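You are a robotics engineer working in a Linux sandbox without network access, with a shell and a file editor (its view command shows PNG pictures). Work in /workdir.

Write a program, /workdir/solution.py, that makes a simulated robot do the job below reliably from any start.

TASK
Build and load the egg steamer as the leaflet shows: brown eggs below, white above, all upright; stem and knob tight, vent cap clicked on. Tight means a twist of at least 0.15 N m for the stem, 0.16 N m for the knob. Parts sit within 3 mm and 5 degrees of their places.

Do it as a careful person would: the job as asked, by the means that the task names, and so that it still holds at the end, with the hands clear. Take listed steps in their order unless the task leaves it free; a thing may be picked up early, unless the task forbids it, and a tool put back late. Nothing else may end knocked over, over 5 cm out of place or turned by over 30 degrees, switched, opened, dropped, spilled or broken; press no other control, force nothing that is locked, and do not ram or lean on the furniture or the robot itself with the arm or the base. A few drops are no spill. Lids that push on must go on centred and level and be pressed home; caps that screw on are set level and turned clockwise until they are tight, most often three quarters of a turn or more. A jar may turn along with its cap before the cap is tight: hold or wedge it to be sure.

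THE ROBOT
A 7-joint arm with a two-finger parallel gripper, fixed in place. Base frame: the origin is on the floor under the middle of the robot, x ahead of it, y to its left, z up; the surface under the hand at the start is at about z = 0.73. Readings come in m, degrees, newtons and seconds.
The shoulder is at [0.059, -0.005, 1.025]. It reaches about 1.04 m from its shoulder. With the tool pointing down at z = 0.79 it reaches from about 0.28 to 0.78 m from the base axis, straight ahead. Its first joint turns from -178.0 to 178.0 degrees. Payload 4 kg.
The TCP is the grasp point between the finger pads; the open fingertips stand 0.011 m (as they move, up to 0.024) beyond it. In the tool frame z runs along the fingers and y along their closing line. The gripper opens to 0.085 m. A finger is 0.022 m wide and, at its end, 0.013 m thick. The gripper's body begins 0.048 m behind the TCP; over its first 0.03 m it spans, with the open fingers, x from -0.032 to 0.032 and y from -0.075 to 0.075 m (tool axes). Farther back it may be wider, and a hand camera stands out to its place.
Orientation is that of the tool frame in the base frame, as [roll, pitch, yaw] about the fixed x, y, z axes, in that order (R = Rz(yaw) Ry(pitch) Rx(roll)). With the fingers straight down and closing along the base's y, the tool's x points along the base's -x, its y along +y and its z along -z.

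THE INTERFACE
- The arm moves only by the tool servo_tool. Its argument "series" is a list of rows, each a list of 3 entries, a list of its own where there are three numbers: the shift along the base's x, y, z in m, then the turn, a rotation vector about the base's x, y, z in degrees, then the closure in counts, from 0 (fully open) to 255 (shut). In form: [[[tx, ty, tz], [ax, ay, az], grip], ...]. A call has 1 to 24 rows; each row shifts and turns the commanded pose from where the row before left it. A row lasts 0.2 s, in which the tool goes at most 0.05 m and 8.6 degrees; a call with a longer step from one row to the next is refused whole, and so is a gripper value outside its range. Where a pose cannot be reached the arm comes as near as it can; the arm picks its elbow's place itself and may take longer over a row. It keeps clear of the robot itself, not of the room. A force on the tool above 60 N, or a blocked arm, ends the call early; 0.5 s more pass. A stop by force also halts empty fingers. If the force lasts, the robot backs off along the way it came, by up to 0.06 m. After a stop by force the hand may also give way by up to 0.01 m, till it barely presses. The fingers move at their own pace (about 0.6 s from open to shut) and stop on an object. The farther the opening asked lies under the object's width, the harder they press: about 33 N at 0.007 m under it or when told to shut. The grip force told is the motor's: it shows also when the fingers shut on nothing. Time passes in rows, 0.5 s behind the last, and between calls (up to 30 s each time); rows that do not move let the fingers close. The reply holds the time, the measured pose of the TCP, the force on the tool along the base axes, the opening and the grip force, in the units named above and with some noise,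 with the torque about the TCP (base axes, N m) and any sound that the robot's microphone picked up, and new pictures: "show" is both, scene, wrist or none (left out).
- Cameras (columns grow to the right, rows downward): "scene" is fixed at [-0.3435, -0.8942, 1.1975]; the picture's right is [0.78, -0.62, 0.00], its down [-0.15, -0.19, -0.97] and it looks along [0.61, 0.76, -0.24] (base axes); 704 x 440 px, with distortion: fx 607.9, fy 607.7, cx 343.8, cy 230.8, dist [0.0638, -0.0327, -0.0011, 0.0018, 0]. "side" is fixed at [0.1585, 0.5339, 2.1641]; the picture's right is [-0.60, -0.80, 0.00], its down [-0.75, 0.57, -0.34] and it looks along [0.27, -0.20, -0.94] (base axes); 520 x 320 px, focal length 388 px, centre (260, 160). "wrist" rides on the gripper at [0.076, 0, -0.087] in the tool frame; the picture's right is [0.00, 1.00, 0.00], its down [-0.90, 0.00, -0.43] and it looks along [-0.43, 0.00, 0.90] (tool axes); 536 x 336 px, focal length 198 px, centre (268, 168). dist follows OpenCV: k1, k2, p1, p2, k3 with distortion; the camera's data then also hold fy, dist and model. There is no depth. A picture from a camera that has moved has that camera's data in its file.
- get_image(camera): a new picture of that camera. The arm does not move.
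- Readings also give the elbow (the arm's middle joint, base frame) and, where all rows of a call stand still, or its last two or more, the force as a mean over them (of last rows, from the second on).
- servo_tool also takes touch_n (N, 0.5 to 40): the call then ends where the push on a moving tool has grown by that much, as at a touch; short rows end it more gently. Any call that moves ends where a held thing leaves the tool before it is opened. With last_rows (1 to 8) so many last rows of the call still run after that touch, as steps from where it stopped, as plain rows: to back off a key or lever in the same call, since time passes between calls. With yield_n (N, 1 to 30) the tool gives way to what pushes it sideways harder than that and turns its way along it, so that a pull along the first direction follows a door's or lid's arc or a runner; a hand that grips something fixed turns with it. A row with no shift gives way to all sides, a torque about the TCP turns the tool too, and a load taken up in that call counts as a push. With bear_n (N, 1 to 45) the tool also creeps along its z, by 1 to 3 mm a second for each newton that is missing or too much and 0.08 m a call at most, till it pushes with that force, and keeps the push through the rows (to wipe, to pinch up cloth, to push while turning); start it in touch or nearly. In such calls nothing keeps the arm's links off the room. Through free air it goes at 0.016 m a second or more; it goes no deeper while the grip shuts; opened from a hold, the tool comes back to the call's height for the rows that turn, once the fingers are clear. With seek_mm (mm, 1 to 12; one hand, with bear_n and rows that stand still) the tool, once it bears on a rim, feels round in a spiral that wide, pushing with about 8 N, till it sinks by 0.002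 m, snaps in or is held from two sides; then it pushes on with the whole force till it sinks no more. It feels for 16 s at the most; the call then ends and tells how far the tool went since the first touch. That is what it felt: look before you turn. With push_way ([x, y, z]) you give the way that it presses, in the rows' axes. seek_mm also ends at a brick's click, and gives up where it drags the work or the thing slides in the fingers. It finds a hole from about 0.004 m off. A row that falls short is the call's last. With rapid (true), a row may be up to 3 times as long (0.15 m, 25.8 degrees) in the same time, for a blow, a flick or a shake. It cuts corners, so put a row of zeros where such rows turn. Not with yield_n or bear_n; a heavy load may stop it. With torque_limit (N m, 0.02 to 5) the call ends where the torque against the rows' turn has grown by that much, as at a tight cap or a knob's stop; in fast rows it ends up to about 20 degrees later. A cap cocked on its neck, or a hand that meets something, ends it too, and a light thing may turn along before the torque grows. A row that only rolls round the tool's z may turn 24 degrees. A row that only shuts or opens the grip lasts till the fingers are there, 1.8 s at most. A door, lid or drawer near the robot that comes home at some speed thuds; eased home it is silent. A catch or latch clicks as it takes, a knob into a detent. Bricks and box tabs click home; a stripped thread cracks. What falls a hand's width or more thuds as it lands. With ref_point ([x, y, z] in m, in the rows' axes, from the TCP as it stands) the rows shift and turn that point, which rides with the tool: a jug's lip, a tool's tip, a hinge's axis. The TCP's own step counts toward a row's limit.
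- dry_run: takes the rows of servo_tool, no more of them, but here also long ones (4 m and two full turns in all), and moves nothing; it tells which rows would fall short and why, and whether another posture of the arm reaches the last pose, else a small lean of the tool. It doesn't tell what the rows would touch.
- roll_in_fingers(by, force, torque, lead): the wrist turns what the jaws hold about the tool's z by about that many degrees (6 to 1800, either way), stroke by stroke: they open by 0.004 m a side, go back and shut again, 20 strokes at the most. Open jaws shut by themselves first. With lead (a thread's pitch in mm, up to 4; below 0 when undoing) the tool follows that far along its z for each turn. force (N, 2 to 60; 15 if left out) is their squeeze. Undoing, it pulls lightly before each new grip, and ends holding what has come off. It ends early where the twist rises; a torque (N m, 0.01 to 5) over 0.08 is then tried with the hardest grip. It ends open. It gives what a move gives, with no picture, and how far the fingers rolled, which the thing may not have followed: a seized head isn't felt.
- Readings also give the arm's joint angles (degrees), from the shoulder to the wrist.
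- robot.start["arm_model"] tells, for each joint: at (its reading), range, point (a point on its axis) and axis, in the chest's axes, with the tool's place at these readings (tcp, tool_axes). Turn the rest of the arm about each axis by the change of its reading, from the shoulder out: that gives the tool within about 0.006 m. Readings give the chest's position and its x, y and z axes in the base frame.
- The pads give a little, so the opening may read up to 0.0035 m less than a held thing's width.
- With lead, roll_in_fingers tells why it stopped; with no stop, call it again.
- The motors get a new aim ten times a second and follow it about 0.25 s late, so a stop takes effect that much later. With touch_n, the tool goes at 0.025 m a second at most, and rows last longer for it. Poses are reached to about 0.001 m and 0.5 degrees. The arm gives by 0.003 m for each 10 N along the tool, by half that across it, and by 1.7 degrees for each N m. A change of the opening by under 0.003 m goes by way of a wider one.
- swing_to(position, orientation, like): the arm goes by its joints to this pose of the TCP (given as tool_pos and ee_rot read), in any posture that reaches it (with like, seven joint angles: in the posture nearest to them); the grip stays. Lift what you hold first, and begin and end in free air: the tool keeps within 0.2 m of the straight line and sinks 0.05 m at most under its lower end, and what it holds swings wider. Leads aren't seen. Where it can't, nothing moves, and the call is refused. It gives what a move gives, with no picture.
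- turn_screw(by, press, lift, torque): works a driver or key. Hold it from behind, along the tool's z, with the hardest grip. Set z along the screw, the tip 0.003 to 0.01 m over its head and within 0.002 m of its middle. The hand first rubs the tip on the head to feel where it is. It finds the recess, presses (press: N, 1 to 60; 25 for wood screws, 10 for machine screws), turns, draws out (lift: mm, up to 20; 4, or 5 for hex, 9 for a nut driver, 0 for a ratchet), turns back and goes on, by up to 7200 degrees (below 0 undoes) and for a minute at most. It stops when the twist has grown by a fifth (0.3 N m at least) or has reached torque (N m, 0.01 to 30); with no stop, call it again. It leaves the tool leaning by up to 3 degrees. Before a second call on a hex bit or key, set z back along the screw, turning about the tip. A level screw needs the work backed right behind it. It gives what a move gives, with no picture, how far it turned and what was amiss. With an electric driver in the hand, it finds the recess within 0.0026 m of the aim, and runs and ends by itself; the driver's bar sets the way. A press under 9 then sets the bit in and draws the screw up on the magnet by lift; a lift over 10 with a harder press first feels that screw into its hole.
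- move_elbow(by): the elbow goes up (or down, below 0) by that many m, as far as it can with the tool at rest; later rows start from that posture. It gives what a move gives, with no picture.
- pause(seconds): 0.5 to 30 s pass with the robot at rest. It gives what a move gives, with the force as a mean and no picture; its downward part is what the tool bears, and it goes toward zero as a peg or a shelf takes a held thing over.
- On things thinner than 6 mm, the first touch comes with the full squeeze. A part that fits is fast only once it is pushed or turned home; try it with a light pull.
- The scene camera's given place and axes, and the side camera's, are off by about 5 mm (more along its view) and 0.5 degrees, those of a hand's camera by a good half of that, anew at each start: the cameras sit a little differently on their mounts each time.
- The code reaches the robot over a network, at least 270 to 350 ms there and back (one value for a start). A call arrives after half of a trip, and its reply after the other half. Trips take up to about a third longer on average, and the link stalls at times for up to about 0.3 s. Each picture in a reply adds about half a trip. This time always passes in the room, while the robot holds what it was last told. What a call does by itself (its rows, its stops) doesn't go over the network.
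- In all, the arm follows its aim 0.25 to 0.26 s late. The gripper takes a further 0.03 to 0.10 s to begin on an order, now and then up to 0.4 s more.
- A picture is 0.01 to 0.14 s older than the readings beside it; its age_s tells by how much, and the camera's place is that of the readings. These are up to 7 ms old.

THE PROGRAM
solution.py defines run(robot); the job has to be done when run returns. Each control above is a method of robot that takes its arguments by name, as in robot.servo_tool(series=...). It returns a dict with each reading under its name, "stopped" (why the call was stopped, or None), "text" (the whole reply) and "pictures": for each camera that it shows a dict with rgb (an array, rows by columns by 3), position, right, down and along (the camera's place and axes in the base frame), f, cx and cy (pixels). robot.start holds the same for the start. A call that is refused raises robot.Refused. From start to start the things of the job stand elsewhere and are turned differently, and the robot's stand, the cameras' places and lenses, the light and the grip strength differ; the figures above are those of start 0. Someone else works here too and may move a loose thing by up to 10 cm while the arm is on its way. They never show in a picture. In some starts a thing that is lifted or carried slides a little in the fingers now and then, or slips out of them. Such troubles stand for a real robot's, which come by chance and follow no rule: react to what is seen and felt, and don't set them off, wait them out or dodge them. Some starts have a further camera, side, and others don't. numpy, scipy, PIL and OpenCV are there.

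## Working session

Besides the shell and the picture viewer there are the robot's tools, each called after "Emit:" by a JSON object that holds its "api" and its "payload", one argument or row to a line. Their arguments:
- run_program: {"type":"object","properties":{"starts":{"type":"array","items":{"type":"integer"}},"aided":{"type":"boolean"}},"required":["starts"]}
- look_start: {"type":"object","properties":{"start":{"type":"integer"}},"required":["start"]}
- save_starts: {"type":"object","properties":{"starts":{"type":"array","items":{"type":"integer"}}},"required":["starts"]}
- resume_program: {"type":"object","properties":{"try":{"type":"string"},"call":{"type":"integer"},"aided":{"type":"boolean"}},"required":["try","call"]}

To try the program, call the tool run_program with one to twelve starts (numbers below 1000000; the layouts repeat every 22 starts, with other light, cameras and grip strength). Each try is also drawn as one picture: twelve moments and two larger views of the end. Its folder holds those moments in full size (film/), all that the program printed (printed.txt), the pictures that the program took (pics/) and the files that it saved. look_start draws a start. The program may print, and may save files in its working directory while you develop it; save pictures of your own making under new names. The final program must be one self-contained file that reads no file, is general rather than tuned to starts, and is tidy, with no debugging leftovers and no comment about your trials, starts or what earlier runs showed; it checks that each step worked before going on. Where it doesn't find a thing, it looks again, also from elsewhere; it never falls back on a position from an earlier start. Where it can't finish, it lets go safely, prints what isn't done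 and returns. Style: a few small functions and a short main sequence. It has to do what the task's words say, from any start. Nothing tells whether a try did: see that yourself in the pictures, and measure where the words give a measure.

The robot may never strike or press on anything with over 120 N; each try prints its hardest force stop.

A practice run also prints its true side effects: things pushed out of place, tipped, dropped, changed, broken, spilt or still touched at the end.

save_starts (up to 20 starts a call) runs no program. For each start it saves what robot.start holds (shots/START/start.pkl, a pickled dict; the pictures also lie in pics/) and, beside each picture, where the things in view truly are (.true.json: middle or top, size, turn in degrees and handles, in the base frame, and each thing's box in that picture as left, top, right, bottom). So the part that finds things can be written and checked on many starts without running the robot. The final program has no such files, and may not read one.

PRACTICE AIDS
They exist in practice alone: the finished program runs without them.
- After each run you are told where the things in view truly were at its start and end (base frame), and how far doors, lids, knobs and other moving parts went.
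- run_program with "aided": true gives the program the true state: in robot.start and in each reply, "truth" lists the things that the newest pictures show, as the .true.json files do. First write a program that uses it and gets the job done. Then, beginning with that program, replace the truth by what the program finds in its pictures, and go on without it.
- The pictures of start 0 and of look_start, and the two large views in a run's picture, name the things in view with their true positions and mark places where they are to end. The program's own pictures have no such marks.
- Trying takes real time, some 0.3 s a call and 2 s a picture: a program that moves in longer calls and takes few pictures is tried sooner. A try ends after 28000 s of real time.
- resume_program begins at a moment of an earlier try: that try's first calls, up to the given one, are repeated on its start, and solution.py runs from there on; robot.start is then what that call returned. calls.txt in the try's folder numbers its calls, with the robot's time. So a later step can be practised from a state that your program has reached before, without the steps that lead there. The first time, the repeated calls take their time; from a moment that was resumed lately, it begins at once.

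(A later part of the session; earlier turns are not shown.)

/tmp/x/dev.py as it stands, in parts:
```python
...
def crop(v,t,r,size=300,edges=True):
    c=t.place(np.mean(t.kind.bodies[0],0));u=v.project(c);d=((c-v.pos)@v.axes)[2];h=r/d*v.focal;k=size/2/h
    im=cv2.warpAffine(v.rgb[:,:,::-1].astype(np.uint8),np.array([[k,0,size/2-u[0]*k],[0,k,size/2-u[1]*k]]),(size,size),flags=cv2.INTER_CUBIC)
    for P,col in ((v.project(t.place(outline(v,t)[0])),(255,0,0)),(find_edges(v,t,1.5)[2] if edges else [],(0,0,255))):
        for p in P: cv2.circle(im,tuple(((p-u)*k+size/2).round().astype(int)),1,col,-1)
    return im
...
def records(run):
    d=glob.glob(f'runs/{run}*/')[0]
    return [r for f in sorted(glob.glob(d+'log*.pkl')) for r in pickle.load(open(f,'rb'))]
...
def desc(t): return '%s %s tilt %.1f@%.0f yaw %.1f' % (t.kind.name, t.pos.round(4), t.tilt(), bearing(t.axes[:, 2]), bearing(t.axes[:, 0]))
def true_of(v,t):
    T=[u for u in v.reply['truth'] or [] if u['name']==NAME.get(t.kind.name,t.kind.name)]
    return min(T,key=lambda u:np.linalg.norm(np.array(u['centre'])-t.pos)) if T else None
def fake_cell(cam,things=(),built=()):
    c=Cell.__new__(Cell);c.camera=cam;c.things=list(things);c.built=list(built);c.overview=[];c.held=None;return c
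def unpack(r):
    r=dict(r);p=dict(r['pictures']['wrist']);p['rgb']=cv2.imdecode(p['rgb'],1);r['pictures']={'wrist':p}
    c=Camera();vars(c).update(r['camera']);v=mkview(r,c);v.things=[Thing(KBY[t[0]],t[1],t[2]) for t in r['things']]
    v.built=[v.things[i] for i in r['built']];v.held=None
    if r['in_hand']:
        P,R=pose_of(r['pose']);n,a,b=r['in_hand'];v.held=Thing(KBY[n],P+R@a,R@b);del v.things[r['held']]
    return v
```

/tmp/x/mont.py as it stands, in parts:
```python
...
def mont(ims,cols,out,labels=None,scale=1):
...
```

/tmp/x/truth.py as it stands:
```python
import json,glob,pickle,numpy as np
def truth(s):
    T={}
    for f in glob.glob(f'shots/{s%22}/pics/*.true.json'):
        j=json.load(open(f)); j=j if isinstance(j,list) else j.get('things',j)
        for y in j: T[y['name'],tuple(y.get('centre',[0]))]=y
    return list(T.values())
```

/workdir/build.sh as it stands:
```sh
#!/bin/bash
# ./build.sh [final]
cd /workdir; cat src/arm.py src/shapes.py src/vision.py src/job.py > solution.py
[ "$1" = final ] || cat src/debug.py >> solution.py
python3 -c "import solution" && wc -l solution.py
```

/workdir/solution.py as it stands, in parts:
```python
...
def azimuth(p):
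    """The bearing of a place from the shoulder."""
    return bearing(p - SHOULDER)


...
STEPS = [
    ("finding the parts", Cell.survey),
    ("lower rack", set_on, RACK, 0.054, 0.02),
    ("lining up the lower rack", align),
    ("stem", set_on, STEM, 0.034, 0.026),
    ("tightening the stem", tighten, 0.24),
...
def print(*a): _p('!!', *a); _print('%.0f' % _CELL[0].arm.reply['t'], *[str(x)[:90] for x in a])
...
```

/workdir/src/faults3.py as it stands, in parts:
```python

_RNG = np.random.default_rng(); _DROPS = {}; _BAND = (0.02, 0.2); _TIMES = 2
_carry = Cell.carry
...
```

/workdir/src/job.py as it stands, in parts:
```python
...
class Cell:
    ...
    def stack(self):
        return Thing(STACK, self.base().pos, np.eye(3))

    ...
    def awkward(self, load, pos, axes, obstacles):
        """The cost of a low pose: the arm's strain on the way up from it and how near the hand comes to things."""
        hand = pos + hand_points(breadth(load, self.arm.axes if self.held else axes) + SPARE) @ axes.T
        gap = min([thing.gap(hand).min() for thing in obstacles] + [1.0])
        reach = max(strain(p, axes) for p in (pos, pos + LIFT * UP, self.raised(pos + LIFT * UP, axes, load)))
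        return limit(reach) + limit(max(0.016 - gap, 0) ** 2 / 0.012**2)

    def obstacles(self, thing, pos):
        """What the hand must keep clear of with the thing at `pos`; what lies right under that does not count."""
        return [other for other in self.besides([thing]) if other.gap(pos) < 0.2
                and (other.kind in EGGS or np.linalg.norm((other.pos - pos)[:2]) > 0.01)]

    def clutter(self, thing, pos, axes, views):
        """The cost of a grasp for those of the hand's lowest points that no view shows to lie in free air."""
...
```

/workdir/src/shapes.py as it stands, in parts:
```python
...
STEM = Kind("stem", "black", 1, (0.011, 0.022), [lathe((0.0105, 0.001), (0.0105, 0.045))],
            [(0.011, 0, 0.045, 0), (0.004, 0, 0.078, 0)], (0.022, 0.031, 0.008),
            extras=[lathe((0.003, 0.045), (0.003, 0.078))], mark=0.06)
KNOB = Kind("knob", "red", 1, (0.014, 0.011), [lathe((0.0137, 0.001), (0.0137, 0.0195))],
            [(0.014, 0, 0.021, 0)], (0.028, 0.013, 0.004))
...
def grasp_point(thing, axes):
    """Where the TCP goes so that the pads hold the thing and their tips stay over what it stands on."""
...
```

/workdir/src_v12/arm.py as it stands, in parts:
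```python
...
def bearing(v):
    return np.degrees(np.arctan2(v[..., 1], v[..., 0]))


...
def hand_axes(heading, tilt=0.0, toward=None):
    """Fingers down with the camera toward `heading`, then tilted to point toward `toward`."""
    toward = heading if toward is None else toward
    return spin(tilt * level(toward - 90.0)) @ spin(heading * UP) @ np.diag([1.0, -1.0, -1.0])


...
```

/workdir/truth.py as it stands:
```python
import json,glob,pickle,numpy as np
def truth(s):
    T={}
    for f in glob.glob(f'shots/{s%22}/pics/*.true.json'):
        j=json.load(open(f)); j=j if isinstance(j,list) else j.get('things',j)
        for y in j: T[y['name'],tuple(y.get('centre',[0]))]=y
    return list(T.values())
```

View /workdir/runs/045_start166/film.png

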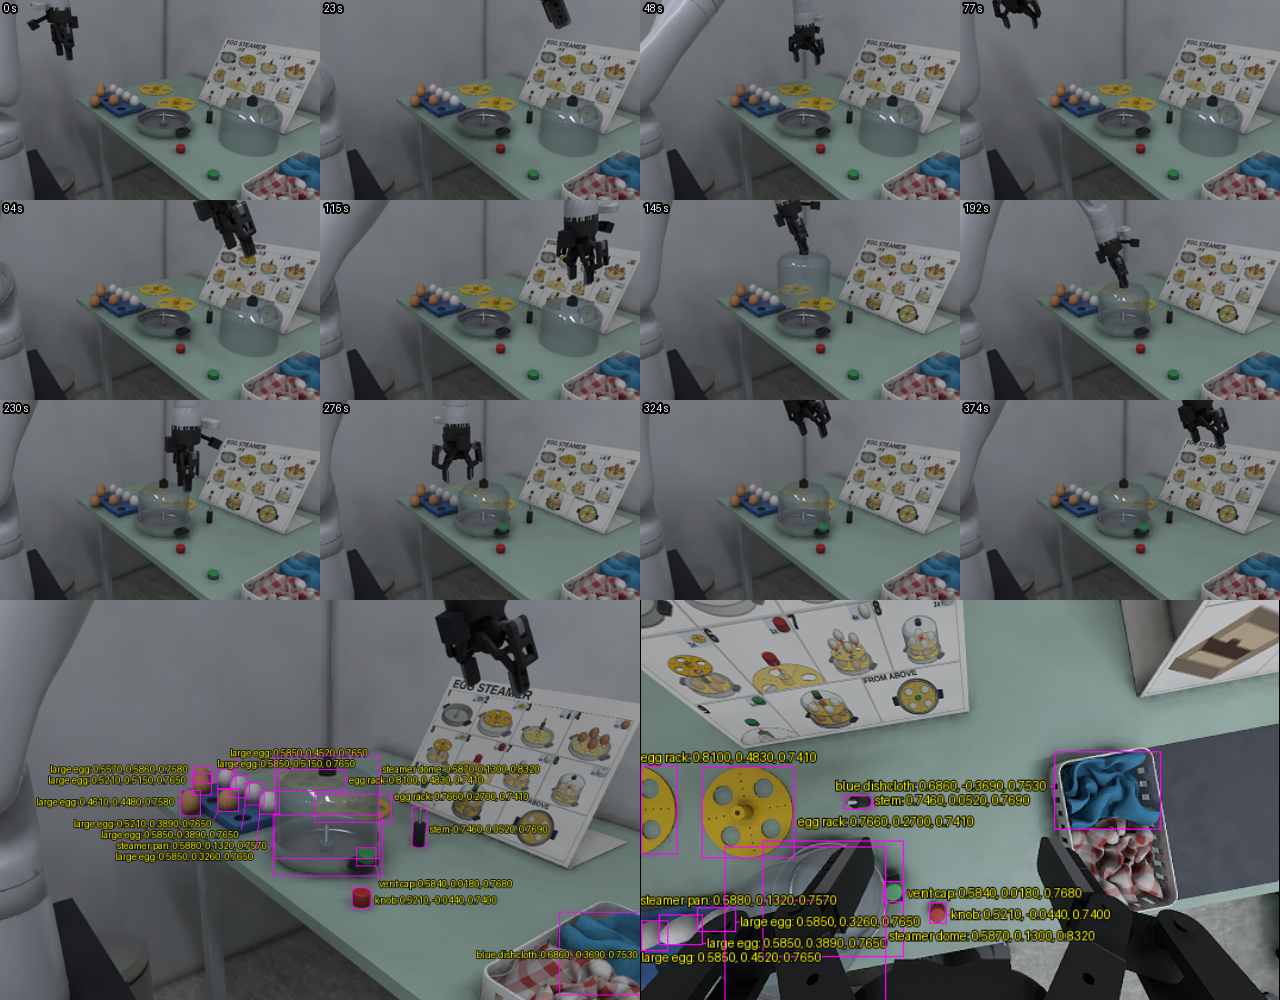

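```bash
cd /workdir && for a in "045_start174 215 243" "045_start10 214 236" "045_start5 334 346"; do set -- $a; awk -v a=$2 -v b=$3 '$1>=a && $1<=b' runs/$1/trace.txt | cut -c1-200 | grep -v "fit "; echo; done; awk '$1>=66 && $1<=80' runs/045_start5/trace.txt | cut -c1-200 | tail -8
```

```text
 215.1      #112 st 1  [0.3009, -0.2399, 0.9606] F [0.5, 0.8, 0.2] Mz 0.0 w 0.047 0.0 q [-25, 10, 23, 113, -5, 58, 27] 
 216.2    pic 29 locate
 216.2   contrast 1.01
 216.2   grasp heading 3 tilt 10 breadth 0.0300
 216.2 > reach vent cap
 216.2      #114 st 1  [0.301, -0.2399, 0.9607] F [0.1, 0.7, 0.2] Mz -0.01 w 0.0458 0.2 q [-25, 10, 24, 113, -5, 58, 27] ['mean force: [0.0, -0.06, 0.03]']
 220.2      #115 st 7  [0.4166, -0.1527, 0.9602] F [0.8, 0.2, 0.3] Mz -0.01 w 0.0458 0.1 q [-11, 23, 17, 95, -6, 72, 9] 
 222.6      #116 st 5  [0.3947, -0.1466, 0.8191] F [0.4, 1.0, -0.2] Mz 0.0 w 0.0458 0.0 q [-14, 34, 14, 111, -10, 47, 13] 
 224.5    pic 30 reach
 224.5      #118 st 15 {'touch_n': 5} [0.3939, -0.1428, 0.7634] F [-0.7, -0.3, 0.0] Mz 0.01 w 0.0458 0.1 q [-15, 40, 12, 113, -12, 38, 15] 
 228.9      #119 st 1  [0.3937, -0.144, 0.7576] F [-0.1, -0.3, -0.2] Mz 0.01 w 0.0458 0.1 q [-15, 41, 12, 113, -12, 37, 15] 
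 229.9      #120 st 1  [0.3932, -0.1455, 0.759] F [-0.1, -1.0, -0.1] Mz 0.0 w 0.0458 0.1 q [-15, 41, 12, 113, -12, 37, 15] 
 230.9      #121 st 1  [0.3935, -0.143, 0.7576] F [0.5, -1.3, -0.1] Mz 0.02 w 0.0458 0.0 q [-15, 41, 12, 113, -12, 37, 15] 
 231.9      #122 st 1  [0.3947, -0.1437, 0.7589] F [0.2, -0.5, -0.2] Mz 0.02 w 0.0458 0.1 q [-15, 41, 12, 113, -12, 37, 15] 
 233.0      #123 st 1  [0.3936, -0.1432, 0.7578] F [0.4, -0.3, 0.6] Mz 0.01 w 0.0458 0.0 q [-15, 41, 12, 113, -12, 37, 15] 
 234.0      #124 st 1  [0.393, -0.1443, 0.7578] F [0.0, 0.3, 0.6] Mz 0.03 w 0.0458 0.0 q [-15, 41, 12, 113, -12, 37, 15] 
 235.0      #125 st 1  [0.3931, -0.1443, 0.7592] F [0.0, -0.7, 0.1] Mz 0.0 w 0.0458 0.0 q [-15, 41, 12, 113, -12, 37, 15] 
 236.0      #126 st 8  [0.3931, -0.1443, 0.7591] F [0.1, 0.0, -0.8] Mz -0.02 w 0.0458 0.0 q [-15, 41, 12, 113, -12, 37, 15] ['mean force: [-0.08, 0.12, 0.11]']
 238.4      #127 st 1  [0.3931, -0.1443, 0.7591] F [-0.4, 0.5, -0.1] Mz 0.0 w 0.022 0.2 q [-15, 41, 12, 113, -12, 37, 15] ['mean force: [0.09, -0.23, -0.04]']
 239.6 !! Setback: the fingers did not get the vent cap
 239.6 > recover
 239.6      #128 st 1  [0.3931, -0.1443, 0.7591] F [-0.3, 0.3, -0.3] Mz -0.01 w 0.0319 0.1 q [-15, 41, 12, 113, -12, 37, 15] ['mean force: [-0.11, 0.23, 0.01]']
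 240.9      #129 st 2  [0.3918, -0.1459, 0.8202] F [-0.9, 0.1, -0.1] Mz -0.01 w 0.0319 0.0 q [-14, 33, 14, 111, -10, 46, 13] 
 242.1 > locate dome
 242.1      #130 st 20  [0.4129, 0.193, 1.0125] F [-0.6, -0.1, 0.1] Mz 0.01 w 0.0319 0.1 q [26, 15, -4, 95, 1, 70, -13] 

 217.4      #114 st 13  [0.3765, -0.1158, 0.9619] F [0.6, -0.6, 0.0] Mz 0.0 w 0.0458 0.1 q [-4, 23, 17, 98, 0, 79, 20] 
 220.9      #115 st 6  [0.3253, -0.1154, 0.8193] F [-0.4, 0.1, 0.2] Mz -0.01 w 0.0458 0.1 q [-5, 33, 17, 117, -3, 50, 23] 
 222.9    pic 30 reach
 222.9      #117 st 15 {'touch_n': 5} [0.3251, -0.1141, 0.7637] F [-0.1, -0.6, 0.1] Mz -0.01 w 0.0458 0.2 q [-6, 41, 15, 118, -5, 41, 24] 
 227.5      #118 st 1  [0.3252, -0.1158, 0.7595] F [0.0, 0.3, -0.3] Mz 0.0 w 0.0458 0.2 q [-7, 41, 15, 118, -5, 41, 24] 
 228.5      #119 st 8  [0.3253, -0.1158, 0.7597] F [0.4, 1.1, 0.5] Mz 0.03 w 0.0458 0.1 q [-7, 41, 15, 118, -5, 41, 24] ['mean force: [-0.05, 0.06, 0.1]']
 230.9      #120 st 1  [0.3253, -0.1158, 0.7597] F [-0.7, -0.1, 0.0] Mz -0.06 w 0.0222 0.0 q [-7, 41, 15, 118, -5, 41, 24] ['mean force: [-0.28, 0.12, -0.08]']
 232.2 !! Setback: the fingers did not get the vent cap
 232.2 > recover
 232.2      #121 st 1  [0.3253, -0.1158, 0.7597] F [0.1, -0.6, -0.2] Mz -0.03 w 0.0319 0.0 q [-7, 41, 15, 118, -5, 41, 24] ['mean force: [-0.07, -0.11, 0.05]']
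 233.4      #122 st 3  [0.3239, -0.114, 0.8204] F [-1.2, 0.8, 0.8] Mz 0.0 w 0.0319 0.1 q [-5, 33, 17, 117, -2, 50, 23] 
 234.8 > locate dome
 234.8      #123 st 18  [0.3682, 0.1484, 1.0142] F [-0.1, 0.6, 0.1] Mz 0.0 w 0.0319 0.0 q [27, 7, 2, 105, 0, 68, -13] 

 336.8      #163 st 5  [0.504, -0.2984, 0.8169] F [0.0, -0.1, 0.1] Mz 0.04 w 0.0455 0.2 q [-24, 45, 18, 86, -16, 52, 87] 
 338.6    pic 46 reach
 338.6      #165 st 15 {'touch_n': 5} [0.5063, -0.2958, 0.7643] F [0.4, 0.7, 0.8] Mz 0.06 w 0.0462 0.8 q [-25, 49, 16, 88, -17, 45, 87] ['stopped in row 15: TOUCH']
 343.2 !! Setback: the hand met something at the vent cap
 343.2 > recover
 343.2      #166 st 1  [0.5061, -0.2962, 0.7632] F [-1.0, 0.4, -0.3] Mz 0.0 w 0.056 0.1 q [-25, 50, 16, 88, -17, 45, 87] ['mean force: [0.27, 0.27, 0.32]']
 344.4      #167 st 2  [0.5058, -0.2949, 0.8255] F [0.5, -0.7, 0.7] Mz 0.0 w 0.056 0.1 q [-24, 44, 17, 86, -14, 52, 85] 
 345.8 > locate dome
 345.8      #168 st 24  [0.3669, 0.1471, 1.01] F [0.1, 0.2, 0.5] Mz -0.03 w 0.056 0.0 q [37, 7, 13, 106, -2, 67, -10] 

  73.3      #31 st 7  [-0.135, 0.4617, 1.0803] F [-0.5, -0.3, -0.5] Mz 0.0 w 0.0851 0.0 q [69, 16, -57, 94, 22, 53, -18] 
  75.5 !! Setback: it found no way there; nothing moved
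  75.5 > recover
  75.5      #32 st 1  [-0.1348, 0.4618, 1.0803] F [1.0, 0.3, 0.2] Mz 0.0 w 0.0851 0.1 q [69, 16, -57, 94, 22, 53, -18] ['mean force: [-0.48, -0.17, 0.04]']
  76.9      #33 st 1  [-0.1348, 0.4618, 1.0803] F [-0.3, -0.6, -0.5] Mz 0.01 w 0.0851 0.1 q [69, 16, -57, 94, 22, 53, -18] ['mean force: [-0.2, -0.1, -0.04]']
  77.9      #34 swing_to 0  [0.1768, 0.4339, 1.1503] F [1.2, 0.1, 0.1] Mz -0.01 w 0.0851 0.1 q [65, 0, -10, 94, 0, 60, 0] 
```

```bash
cd /workdir && cat > t72.py <<'EOF'
from dev import *
R=records('045_start5')
for i,r in enumerate(R[:30]):
    if i in (11,12,22,23,28): print(i,r['t'],r['tag'],[(t[0],t[1][:2].round(2).tolist(),round(float(azimuth(t[1])))) for t in r['things']])
EOF
python3 t72.py;  awk '$1>=50 && $1<=74' runs/045_start5/trace.txt | cut -c1-200 | tail -12
./build.sh && sed -i 's/_TIMES = 2/_TIMES = 1/' src/faults3.py && cat src/faults3.py >> solution.py && cat >> solution.py <<'EOF'
STEPS[1:] = [STEPS[1], STEPS[3], STEPS[4], STEPS[6], STEPS[8], STEPS[9]]
_ALL = list(STEPS)
EOF
python3 -c "import solution"
```

```text
11 81.5 survey []
12 84.0 survey []
22 149.9 hunt [('rack', [0.65, 0.2], 19), ('rack', [0.62, 0.42], 37), ('pan', [0.43, 0.09], 13), ('dome', [0.58, -0.17], -18), ('knob', [0.37, -0.14], -24), ('vent cap', [0.51, -0.3], -34), ('brown egg', [0.39, 0.33], 45), ('brown egg', [0.39, 0.46], 54), ('brown egg', [0.39, 0.39], 50), ('white egg', [0.46, 0.27], 34), ('white egg', [0.45, 0.4], 45), ('white egg', [0.45, 0.46], 50), ('white egg', [0.45, 0.53], 54)]
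23 154.0 hunt [('rack', [0.65, 0.2], 19), ('rack', [0.62, 0.42], 37), ('pan', [0.43, 0.09], 13), ('dome', [0.58, -0.17], -18), ('knob', [0.37, -0.14], -24), ('vent cap', [0.51, -0.3], -34), ('brown egg', [0.39, 0.33], 45), ('brown egg', [0.39, 0.46], 54), ('brown egg', [0.39, 0.39], 50), ('white egg', [0.46, 0.27], 34), ('white egg', [0.45, 0.4], 45), ('white egg', [0.45, 0.46], 50), ('white egg', [0.45, 0.53], 54)]
28 179.1 hunt [('rack', [0.65, 0.2], 19), ('rack', [0.62, 0.42], 37), ('pan', [0.43, 0.09], 13), ('dome', [0.58, -0.17], -18), ('knob', [0.37, -0.14], -24), ('vent cap', [0.51, -0.3], -34), ('brown egg', [0.39, 0.33], 45), ('brown egg', [0.39, 0.46], 54), ('brown egg', [0.39, 0.39], 50), ('white egg', [0.46, 0.27], 34), ('white egg', [0.45, 0.4], 45), ('white egg', [0.45, 0.46], 50), ('white egg', [0.45, 0.53], 54), ('brown egg', [0.31, 0.3], 50)]
  51.6      #25 st 1  [0.739, 0.1819, 0.9392] F [-0.4, 0.0, -0.2] Mz 0.0 w 0.0851 0.1 q [4, 56, -33, 42, 28, 76, 83] 
  52.8    pic 9 survey
  52.8      #27 st 8  [0.5559, 0.1217, 0.9402] F [0.4, 0.2, -0.6] Mz 0.0 w 0.0851 0.0 q [-8, 38, -38, 82, 24, 68, 76] 
  55.6      #28 st 1  [0.5564, 0.1207, 0.9404] F [-0.3, 0.6, 0.4] Mz 0.01 w 0.0851 0.2 q [-8, 38, -38, 81, 24, 69, 77] 
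  56.7    pic 10 survey
  56.7   fit survey 11v 1t q 0.92 rack [0.6523 0.202  0.7302] tilt 0.0@0 yaw -1.2 TRUE [0.652, 0.203, 0.741] yaw -91.0 tilt 0
  56.7 > hunt
  56.7      #30 st 24  [-0.0211, 0.4943, 1.0615] F [0.6, 0.1, 0.1] Mz 0.04 w 0.0851 0.0 q [63, 18, -48, 93, 20, 55, -3] 
  73.3      #31 st 7  [-0.135, 0.4617, 1.0803] F [-0.5, -0.3, -0.5] Mz 0.0 w 0.0851 0.0 q [69, 16, -57, 94, 22, 53, -18] 
1413 solution.py
```

Emit:
{"api": "run_program", "payload": {
  "starts": [1,2,14,20,7,17],
  "aided": true
}}

```text
start 1: the program ran to its end; ended at 454 s after 227 calls; force stops 0; side effects: none; picture: runs/046_start1/film.png
truly, at the start (base frame, m): steamer pan middle [0.563, 0.116, 0.757], turned -94.0 degrees; egg rack middle [0.816, 0.478, 0.741], turned -30.0 degrees; egg rack middle [0.786, 0.233, 0.741], turned -92.0 degrees; large egg middle [0.471, 0.588, 0.758], turned -90.0 degrees; large egg middle [0.46, 0.45, 0.758], turned -179.0 degrees; large egg middle [0.548, 0.385, 0.765], turned -96.0 degrees; large egg middle [0.541, 0.322, 0.765], turned -96.0 degrees; large egg middle [0.539, 0.606, 0.758], turned 113.0 degrees; large egg middle [0.641, 0.582, 0.758], turned 0.0 degrees; large egg middle [0.611, 0.378, 0.765], turned -96.0 degrees; large egg middle [0.444, 0.53, 0.751], turned 79.0 degrees; steamer dome middle [0.71, -0.146, 0.81], turned -7.0 degrees; stem middle [0.738, 0.008, 0.769], turned -150.0 degrees; knob middle [0.524, -0.058, 0.74], turned -152.0 degrees; vent cap middle [0.555, -0.133, 0.737], turned -52.0 degrees
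truly, at the end (base frame, m): steamer pan middle [0.563, 0.116, 0.757], turned -94.0 degrees; egg rack middle [0.816, 0.478, 0.741], turned -30.0 degrees; egg rack middle [0.562, 0.116, 0.762], turned 179.0 degrees; large egg middle [0.471, 0.588, 0.758], turned -90.0 degrees; large egg middle [0.46, 0.45, 0.758], turned -179.0 degrees; large egg middle [0.548, 0.385, 0.765], turned -96.0 degrees; large egg middle [0.541, 0.322, 0.765], turned -96.0 degrees; large egg middle [0.539, 0.606, 0.758], turned 113.0 degrees; large egg middle [0.641, 0.582, 0.758], turned 0.0 degrees; large egg middle [0.611, 0.378, 0.765], turned -96.0 degrees; large egg middle [0.444, 0.53, 0.751], turned 79.0 degrees; steamer dome middle [0.71, -0.146, 0.81], turned -7.0 degrees; stem middle [0.602, 0.098, 0.768], turned -127.0 degrees; knob middle [0.524, -0.058, 0.74], turned -152.0 degrees; vent cap middle [0.555, -0.133, 0.737], turned -52.0 degrees; blue dishcloth middle [0.686, -0.369, 0.753]
146 Setback: the fingers did not get the rack
304 Setback: DROP at r 0.029
350 Setback: the stem is not to be seen
444 LOST ['stem']
444 Not done: stem, tightening the stem, upper rack, knob, tightening the knob
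wall 447

start 2: the program ran to its end; ended at 1170 s after 601 calls; force stops 0; side effects: none; picture: runs/046_start2/film.png
truly, at the start (base frame, m): steamer pan middle [0.538, 0.08, 0.757], turned -90.0 degrees; egg rack middle [0.8, 0.421, 0.741], turned -9.0 degrees; egg rack middle [0.713, 0.215, 0.741], turned -90.0 degrees; large egg middle [0.392, 0.437, 0.758], turned 167.0 degrees; large egg middle [0.481, 0.382, 0.765], turned -85.0 degrees; large egg middle [0.411, 0.247, 0.758], turned -96.0 degrees; large egg middle [0.493, 0.257, 0.765], turned -85.0 degrees; large egg middle [0.541, 0.527, 0.758], turned -120.0 degrees; large egg middle [0.545, 0.388, 0.765], turned -85.0 degrees; large egg middle [0.551, 0.325, 0.765], turned -85.0 degrees; large egg middle [0.557, 0.263, 0.765], turned -85.0 degrees; steamer dome middle [0.621, -0.185, 0.81], turned -123.0 degrees; stem middle [0.441, -0.23, 0.769], turned 34.0 degrees; knob middle [0.404, 0.004, 0.74], turned -89.0 degrees; vent cap middle [0.44, -0.124, 0.737], turned 11.0 degrees; egg holder middle [0.516, 0.354, 0.74], turned -85.0 degrees
truly, at the end (base frame, m): steamer pan middle [0.537, 0.082, 0.757], turned -90.0 degrees; egg rack middle [0.537, 0.083, 0.828], turned -88.0 degrees; egg rack middle [0.537, 0.083, 0.761], turned 0.0 degrees; large egg middle [0.392, 0.437, 0.758], turned 167.0 degrees; large egg middle [0.481, 0.382, 0.765], turned -85.0 degrees; large egg middle [0.411, 0.247, 0.758], turned -96.0 degrees; large egg middle [0.493, 0.257, 0.765], turned -85.0 degrees; large egg middle [0.541, 0.527, 0.758], turned -120.0 degrees; large egg middle [0.545, 0.388, 0.765], turned -85.0 degrees; large egg middle [0.551, 0.325, 0.765], turned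 -85.0 degrees; large egg middle [0.557, 0.263, 0.765], turned -85.0 degrees; steamer dome middle [0.621, -0.185, 0.81], turned -123.0 degrees; stem middle [0.537, 0.082, 0.811], turned 12.0 degrees; knob middle [0.427, 0.043, 0.744], turned -19.0 degrees; vent cap middle [0.44, -0.124, 0.737], turned 11.0 degrees; red checked towel middle [0.511, -0.424, 0.75]
264 Setback: DROP at r 0.091
676 Setback: DROP at r 0.095
755 Setback: there is no room to take the knob
825 Setback: there is no room to take the knob
893 Setback: there is no room to take the knob
962 Setback: there is no room to take the knob
1030 Setback: there is no room to take the knob
1098 Setback: there is no room to take the knob
1166 Setback: there is no room to take the knob
1166 Not done: knob, tightening the knob
wall 1114

start 14: the program ran to its end; ended at 1388 s after 590 calls; force stops 0; side effects: none; picture: runs/046_start14/film.png
truly, at the start (base frame, m): steamer pan middle [0.294, -0.311, 0.757], turned -139.0 degrees; egg rack middle [0.766, -0.275, 0.741], turned 69.0 degrees; egg rack middle [0.515, -0.352, 0.741], turned -135.0 degrees; large egg middle [0.601, -0.136, 0.758], turned 30.0 degrees; large egg middle [0.542, 0.069, 0.758], turned -102.0 degrees; large egg middle [0.422, -0.092, 0.765], turned -132.0 degrees; large egg middle [0.401, -0.469, 0.758], turned 7.0 degrees; large egg middle [0.554, -0.042, 0.765], turned -132.0 degrees; large egg middle [0.511, -0.088, 0.765], turned -132.0 degrees; large egg middle [0.662, -0.045, 0.758], turned 143.0 degrees; large egg middle [0.469, -0.135, 0.765], turned 37.0 degrees; steamer dome middle [0.236, -0.627, 0.81], turned -148.0 degrees; stem middle [-0.01, -0.557, 0.769], turned -115.0 degrees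; knob middle [0.108, -0.48, 0.74], turned -70.0 degrees; vent cap middle [-0.008, -0.488, 0.737], turned -93.0 degrees; egg holder middle [0.466, -0.09, 0.74], turned -132.0 degrees
truly, at the end (base frame, m): steamer pan middle [0.293, -0.311, 0.757], turned -140.0 degrees; egg rack middle [0.293, -0.311, 0.828], turned -51.0 degrees; egg rack middle [0.292, -0.312, 0.761], turned -141.0 degrees; large egg middle [0.601, -0.136, 0.758], turned 30.0 degrees; large egg middle [0.542, 0.069, 0.758], turned -102.0 degrees; large egg middle [0.422, -0.092, 0.765], turned -132.0 degrees; large egg middle [0.401, -0.469, 0.758], turned 7.0 degrees; large egg middle [0.554, -0.042, 0.765], turned -132.0 degrees; large egg middle [0.511, -0.088, 0.765], turned -132.0 degrees; large egg middle [0.662, -0.045, 0.758], turned 143.0 degrees; large egg middle [0.469, -0.135, 0.765], turned 37.0 degrees; steamer dome middle [0.236, -0.627, 0.81], turned -148.0 degrees; stem middle [0.293, -0.311, 0.811], turned -128.0 degrees; knob middle [0.293, -0.311, 0.849], turned -13.0 degrees; vent cap middle [-0.008, -0.488, 0.737], turned -93.0 degrees; leaflet middle [0.52, -0.697, 0.863], turned -135.0 degrees
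247 Setback: DROP at r 0.116
664 Setback: the knob is not where it was
720 Setback: DROP at r 0.024
1041 Setback: what was held had slid from between the pads
wall 1423

start 20: the program ran to its end; ended at 1764 s after 776 calls; force stops 0; side effects: none; picture: runs/046_start20/film.png
truly, at the start (base frame, m): steamer pan middle [0.488, 0.13, 0.757], turned -90.0 degrees; egg rack middle [0.677, 0.447, 0.741], turned -90.0 degrees; egg rack middle [0.663, 0.265, 0.741], turned -90.0 degrees; large egg middle [0.404, 0.566, 0.758], turned -94.0 degrees; large egg middle [0.544, 0.509, 0.758], turned 176.0 degrees; large egg middle [0.406, 0.368, 0.765], turned -90.0 degrees; large egg middle [0.406, 0.305, 0.765], turned -90.0 degrees; large egg middle [0.47, 0.493, 0.765], turned -90.0 degrees; large egg middle [0.474, 0.572, 0.758], turned -5.0 degrees; large egg middle [0.659, 0.582, 0.758], turned 137.0 degrees; large egg middle [0.642, 0.106, 0.758], turned 85.0 degrees; steamer dome middle [0.624, -0.137, 0.81], turned 57.0 degrees; stem middle [0.361, -0.02, 0.769], turned -84.0 degrees; knob middle [0.431, -0.053, 0.74], turned -138.0 degrees; vent cap middle [0.391, -0.143, 0.737], turned 171.0 degrees; egg holder middle [0.438, 0.399, 0.74], turned -90.0 degrees
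truly, at the end (base frame, m): steamer pan middle [0.488, 0.13, 0.757], turned -90.0 degrees; egg rack middle [0.487, 0.13, 0.828], turned 180.0 degrees; egg rack middle [0.488, 0.129, 0.761], turned 180.0 degrees; large egg middle [0.404, 0.566, 0.758], turned -94.0 degrees; large egg middle [0.544, 0.509, 0.758], turned 176.0 degrees; large egg middle [0.406, 0.368, 0.765], turned -90.0 degrees; large egg middle [0.406, 0.305, 0.765], turned -90.0 degrees; large egg middle [0.47, 0.493, 0.765], turned -90.0 degrees; large egg middle [0.474, 0.572, 0.758], turned -5.0 degrees; large egg middle [0.659, 0.582, 0.758], turned 137.0 degrees; large egg middle [0.642, 0.106, 0.758], turned 85.0 degrees; steamer dome middle [0.624, -0.137, 0.81], turned 57.0 degrees; stem middle [0.488, 0.13, 0.811], turned -87.0 degrees; knob middle [0.488, 0.13, 0.849], turned -117.0 degrees; vent cap middle [0.391, -0.143, 0.737], turned 171.0 degrees; leaflet middle [0.901, 0.092, 0.863], turned -91.0 degrees
249 Setback: DROP at r 0.168
645 Setback: DROP at r 0.163
1199 Setback: the knob does not stay on its foot
1457 Setback: what was held had slid from between the pads
wall 1762

start 7: the program ran to its end; ended at 934 s after 471 calls; force stops 0; side effects: none; picture: runs/046_start7/film.png
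truly, at the start (base frame, m): steamer pan middle [0.459, 0.107, 0.757], turned -93.0 degrees; egg rack middle [0.776, 0.486, 0.741], turned -83.0 degrees; egg rack middle [0.663, 0.265, 0.741], turned -90.0 degrees; large egg middle [0.421, 0.514, 0.765], turned -90.0 degrees; large egg middle [0.421, 0.451, 0.765], turned -90.0 degrees; large egg middle [0.361, 0.494, 0.758], turned -172.0 degrees; large egg middle [0.421, 0.325, 0.765], turned -90.0 degrees; large egg middle [0.597, 0.463, 0.751], turned -79.0 degrees; large egg middle [0.434, 0.591, 0.758], turned 156.0 degrees; large egg middle [0.609, 0.555, 0.758], turned -148.0 degrees; large egg middle [0.485, 0.325, 0.765], turned -90.0 degrees; steamer dome middle [0.615, -0.151, 0.81], turned -163.0 degrees; stem middle [0.617, 0.108, 0.769], turned -34.0 degrees; knob middle [0.449, -0.16, 0.74], turned -9.0 degrees; vent cap middle [0.398, -0.068, 0.737], turned -163.0 degrees
truly, at the end (base frame, m): steamer pan middle [0.459, 0.107, 0.757], turned -93.0 degrees; egg rack middle [0.776, 0.486, 0.741], turned -83.0 degrees; egg rack middle [0.458, 0.107, 0.761], turned 172.0 degrees; large egg middle [0.421, 0.514, 0.765], turned -90.0 degrees; large egg middle [0.421, 0.451, 0.765], turned -90.0 degrees; large egg middle [0.361, 0.494, 0.758], turned -172.0 degrees; large egg middle [0.421, 0.325, 0.765], turned -90.0 degrees; large egg middle [0.597, 0.463, 0.751], turned -79.0 degrees; large egg middle [0.434, 0.591, 0.758], turned 156.0 degrees; large egg middle [0.609, 0.555, 0.758], turned -148.0 degrees; large egg middle [0.485, 0.325, 0.765], turned -90.0 degrees; steamer dome middle [0.615, -0.151, 0.81], turned -163.0 degrees; stem middle [0.65, 0.156, 0.741], turned 92.0 degrees;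 knob middle [0.449, -0.16, 0.74], turned -9.0 degrees; vent cap middle [0.398, -0.068, 0.737], turned -163.0 degrees
282 Setback: DROP at r 0.039
369 Setback: there is no room to take the stem
457 Setback: there is no room to take the stem
584 Setback: the fingers did not get the stem
675 Setback: the stem is not where it was
753 Setback: there is no room to take the stem
842 Setback: there is no room to take the stem
930 Setback: there is no room to take the stem
930 Not done: stem, tightening the stem, upper rack, knob, tightening the knob
wall 834

start 17: the program ran to its end; ended at 1062 s after 461 calls; force stops 0; side effects: none; picture: runs/046_start17/film.png
truly, at the start (base frame, m): steamer pan middle [0.463, 0.079, 0.757], turned -92.0 degrees; egg rack middle [0.692, 0.434, 0.741], turned 80.0 degrees; egg rack middle [0.693, 0.216, 0.741], turned -84.0 degrees; large egg middle [0.424, 0.454, 0.765], turned -88.0 degrees; large egg middle [0.426, 0.391, 0.765], turned -88.0 degrees; large egg middle [0.428, 0.328, 0.765], turned -88.0 degrees; large egg middle [0.415, 0.532, 0.758], turned 93.0 degrees; large egg middle [0.488, 0.456, 0.765], turned -88.0 degrees; large egg middle [0.363, 0.316, 0.758], turned 92.0 degrees; large egg middle [0.492, 0.33, 0.765], turned -88.0 degrees; large egg middle [0.493, 0.267, 0.765], turned -88.0 degrees; steamer dome middle [0.574, -0.188, 0.81], turned 86.0 degrees; stem middle [0.609, -0.05, 0.769], turned -157.0 degrees; knob middle [0.384, -0.086, 0.74], turned 65.0 degrees; vent cap middle [0.407, -0.282, 0.737], turned 54.0 degrees; egg holder middle [0.459, 0.361, 0.74], turned -88.0 degrees
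truly, at the end (base frame, m): steamer pan middle [0.464, 0.078, 0.757], turned -92.0 degrees; egg rack middle [0.464, 0.078, 0.828], turned -2.0 degrees; egg rack middle [0.464, 0.078, 0.761], turned -178.0 degrees; large egg middle [0.424, 0.454, 0.765], turned -88.0 degrees; large egg middle [0.426, 0.391, 0.765], turned -88.0 degrees; large egg middle [0.428, 0.328, 0.765], turned -88.0 degrees; large egg middle [0.415, 0.532, 0.758], turned 93.0 degrees; large egg middle [0.488, 0.456, 0.765], turned -88.0 degrees; large egg middle [0.363, 0.316, 0.758], turned 92.0 degrees; large egg middle [0.492, 0.33, 0.765], turned -88.0 degrees; large egg middle [0.493, 0.267, 0.765], turned -88.0 degrees; steamer dome middle [0.574, -0.188, 0.81], turned 86.0 degrees; stem middle [0.464, 0.078, 0.811], turned -164.0 degrees; knob middle [0.464, 0.078, 0.849], turned 44.0 degrees; vent cap middle [0.407, -0.282, 0.737], turned 54.0 degrees; leaflet middle [0.905, 0.041, 0.863], turned -90.0 degrees
258 Setback: DROP at r 0.131
658 Setback: DROP at r 0.094
749 Setback: what was held had slid from between the pads
wall 1142
```

```bash
cd /workdir; ./build.sh final; rm -rf src_v13; cp -r src src_v13; cat > t73.py <<'EOF'
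from dev import *
ims=[]
for run,kind,t0 in (('046_start2',KNOB,755),('046_start7',STEM,369),('046_start7',STEM,930)):
    R=records(run);idx=[i for i,r in enumerate(R) if r['t']<t0][-9:]
    V=[unpack(R[i]) for i in idx];print(run,[v.reply['tag'] for v in V])
    v=V[-1];cam=v.camera
    c=fake_cell(cam,v.things,v.built);c.overview=V[:5];c.bumps=[]
    class A: pass
    c.arm=A();c.arm.axes=hand_axes(0.)
    th=[t for t in c.things if t.kind is kind][0];print(desc(th),true_of(v,th))
    views=V[5:]
    for steep in (10,40):
        rows=[]
        axis=th.axes[:,2];obs=c.obstacles(th,th.pos)+[c.stack()]
        for heading in bearing(axis)+np.arange(0.,360,10):
            for tilt in range(-steep,steep+1,10):
                ax=hand_axes(heading,tilt);pos=grasp_point(th,ax)
                rows.append((round(40*(ax[:,1]@axis)**2,1),round(c.awkward(th,pos,ax,obs),1),round(c.clutter(th,pos,ax,c.overview+views),1),round(heading-bearing(axis)),tilt))
        rows.sort(key=lambda r:r[0]+r[1]+r[2]);print(steep,np.array(rows[:3]).tolist());rows.sort(key=lambda r:r[1]+r[2]);print('  any',np.array(rows[:3]).tolist())
    ims+= [crop(u,th,0.1,400,False) for u in V[-3:]]
mont(ims,3,'v/m.png')
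EOF
python3 t73.py
```

```text
1326 solution.py
046_start2 ['locate', 'hunt', 'hunt', 'hunt', 'hunt', 'hunt', 'locate', 'locate', 'stand_up']
knob [0.4243 0.034  0.7441] tilt 90.0@72 yaw -17.6 {'name': 'knob', 'centre': [0.427, 0.043, 0.744], 'size': [0.028, 0.028, 0.021], 'yaw': -19.0, 'tilt': 90, 'foot_top_z': [0.728, 0.76]}
10 [[0.0, 79.7, 1.5, 0.0, -10.0], [0.0, 79.9, 1.5, 180.0, 10.0], [0.0, 80.1, 1.7, 180.0, 0.0]]
  any [[30.0, 79.6, 0.2, 300.0, -10.0], [23.5, 79.6, 0.3, 310.0, -10.0], [35.3, 79.6, 0.3, 290.0, -10.0]]
40 [[0.0, 79.7, 0.6, 0.0, -40.0], [0.0, 79.6, 1.0, 0.0, -30.0], [0.0, 79.6, 1.4, 0.0, -20.0]]
  any [[30.0, 79.6, 0.2, 300.0, -10.0], [23.5, 79.6, 0.3, 310.0, -10.0], [35.3, 79.6, 0.3, 250.0, -30.0]]
046_start7 ['hunt', 'hunt', 'hunt', 'hunt', 'hunt', 'locate', 'locate', 'stand_up', 'stand_up']
stem [0.4221 0.1817 0.7411] tilt 90.0@-141 yaw -50.9 {'name': 'stem', 'centre': [0.65, 0.156, 0.741], 'size': [0.022, 0.022, 0.078], 'yaw': 92.0, 'tilt': 90, 'foot_top_z': [0.726, 0.756]}
10 [[0.0, 79.6, 0.4, 180.0, -10.0], [0.0, 80.0, 0.2, 180.0, 0.0], [1.2, 79.6, 0.2, 190.0, -10.0]]
  any [[1.2, 79.6, 0.2, 190.0, -10.0], [10.0, 79.6, 0.2, 150.0, -10.0], [10.0, 79.6, 0.2, 210.0, -10.0]]
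40 [[0.0, 79.6, 0.4, 180.0, -20.0], [0.0, 79.6, 0.4, 180.0, -10.0], [0.0, 80.0, 0.2, 180.0, 0.0]]
  any [[1.2, 79.6, 0.2, 190.0, -10.0], [10.0, 79.6, 0.2, 150.0, -20.0], [10.0, 79.6, 0.2, 150.0, -10.0]]
046_start7 ['hunt', 'hunt', 'hunt', 'hunt', 'hunt', 'locate', 'locate', 'stand_up', 'stand_up']
stem [0.3833 0.1465 0.7411] tilt 90.0@43 yaw -47.1 {'name': 'stem', 'centre': [0.65, 0.156, 0.741], 'size': [0.022, 0.022, 0.078], 'yaw': 92.0, 'tilt': 90, 'foot_top_z': [0.726, 0.756]}
10 [[0.0, 79.6, 0.2, 0.0, -10.0], [0.0, 80.0, 0.2, 0.0, 0.0], [1.2, 79.6, 0.2, 10.0, -10.0]]
  any [[0.0, 79.6, 0.2, 0.0, -10.0], [1.2, 79.6, 0.2, 10.0, -10.0], [1.2, 79.6, 0.2, 350.0, -10.0]]
40 [[0.0, 79.6, 0.2, 0.0, -10.0], [0.0, 79.6, 0.3, 0.0, -20.0], [0.0, 80.0, 0.2, 0.0, 0.0]]
  any [[0.0, 79.6, 0.2, 0.0, -10.0], [1.2, 79.6, 0.2, 10.0, -20.0], [1.2, 79.6, 0.2, 10.0, -10.0]]
```

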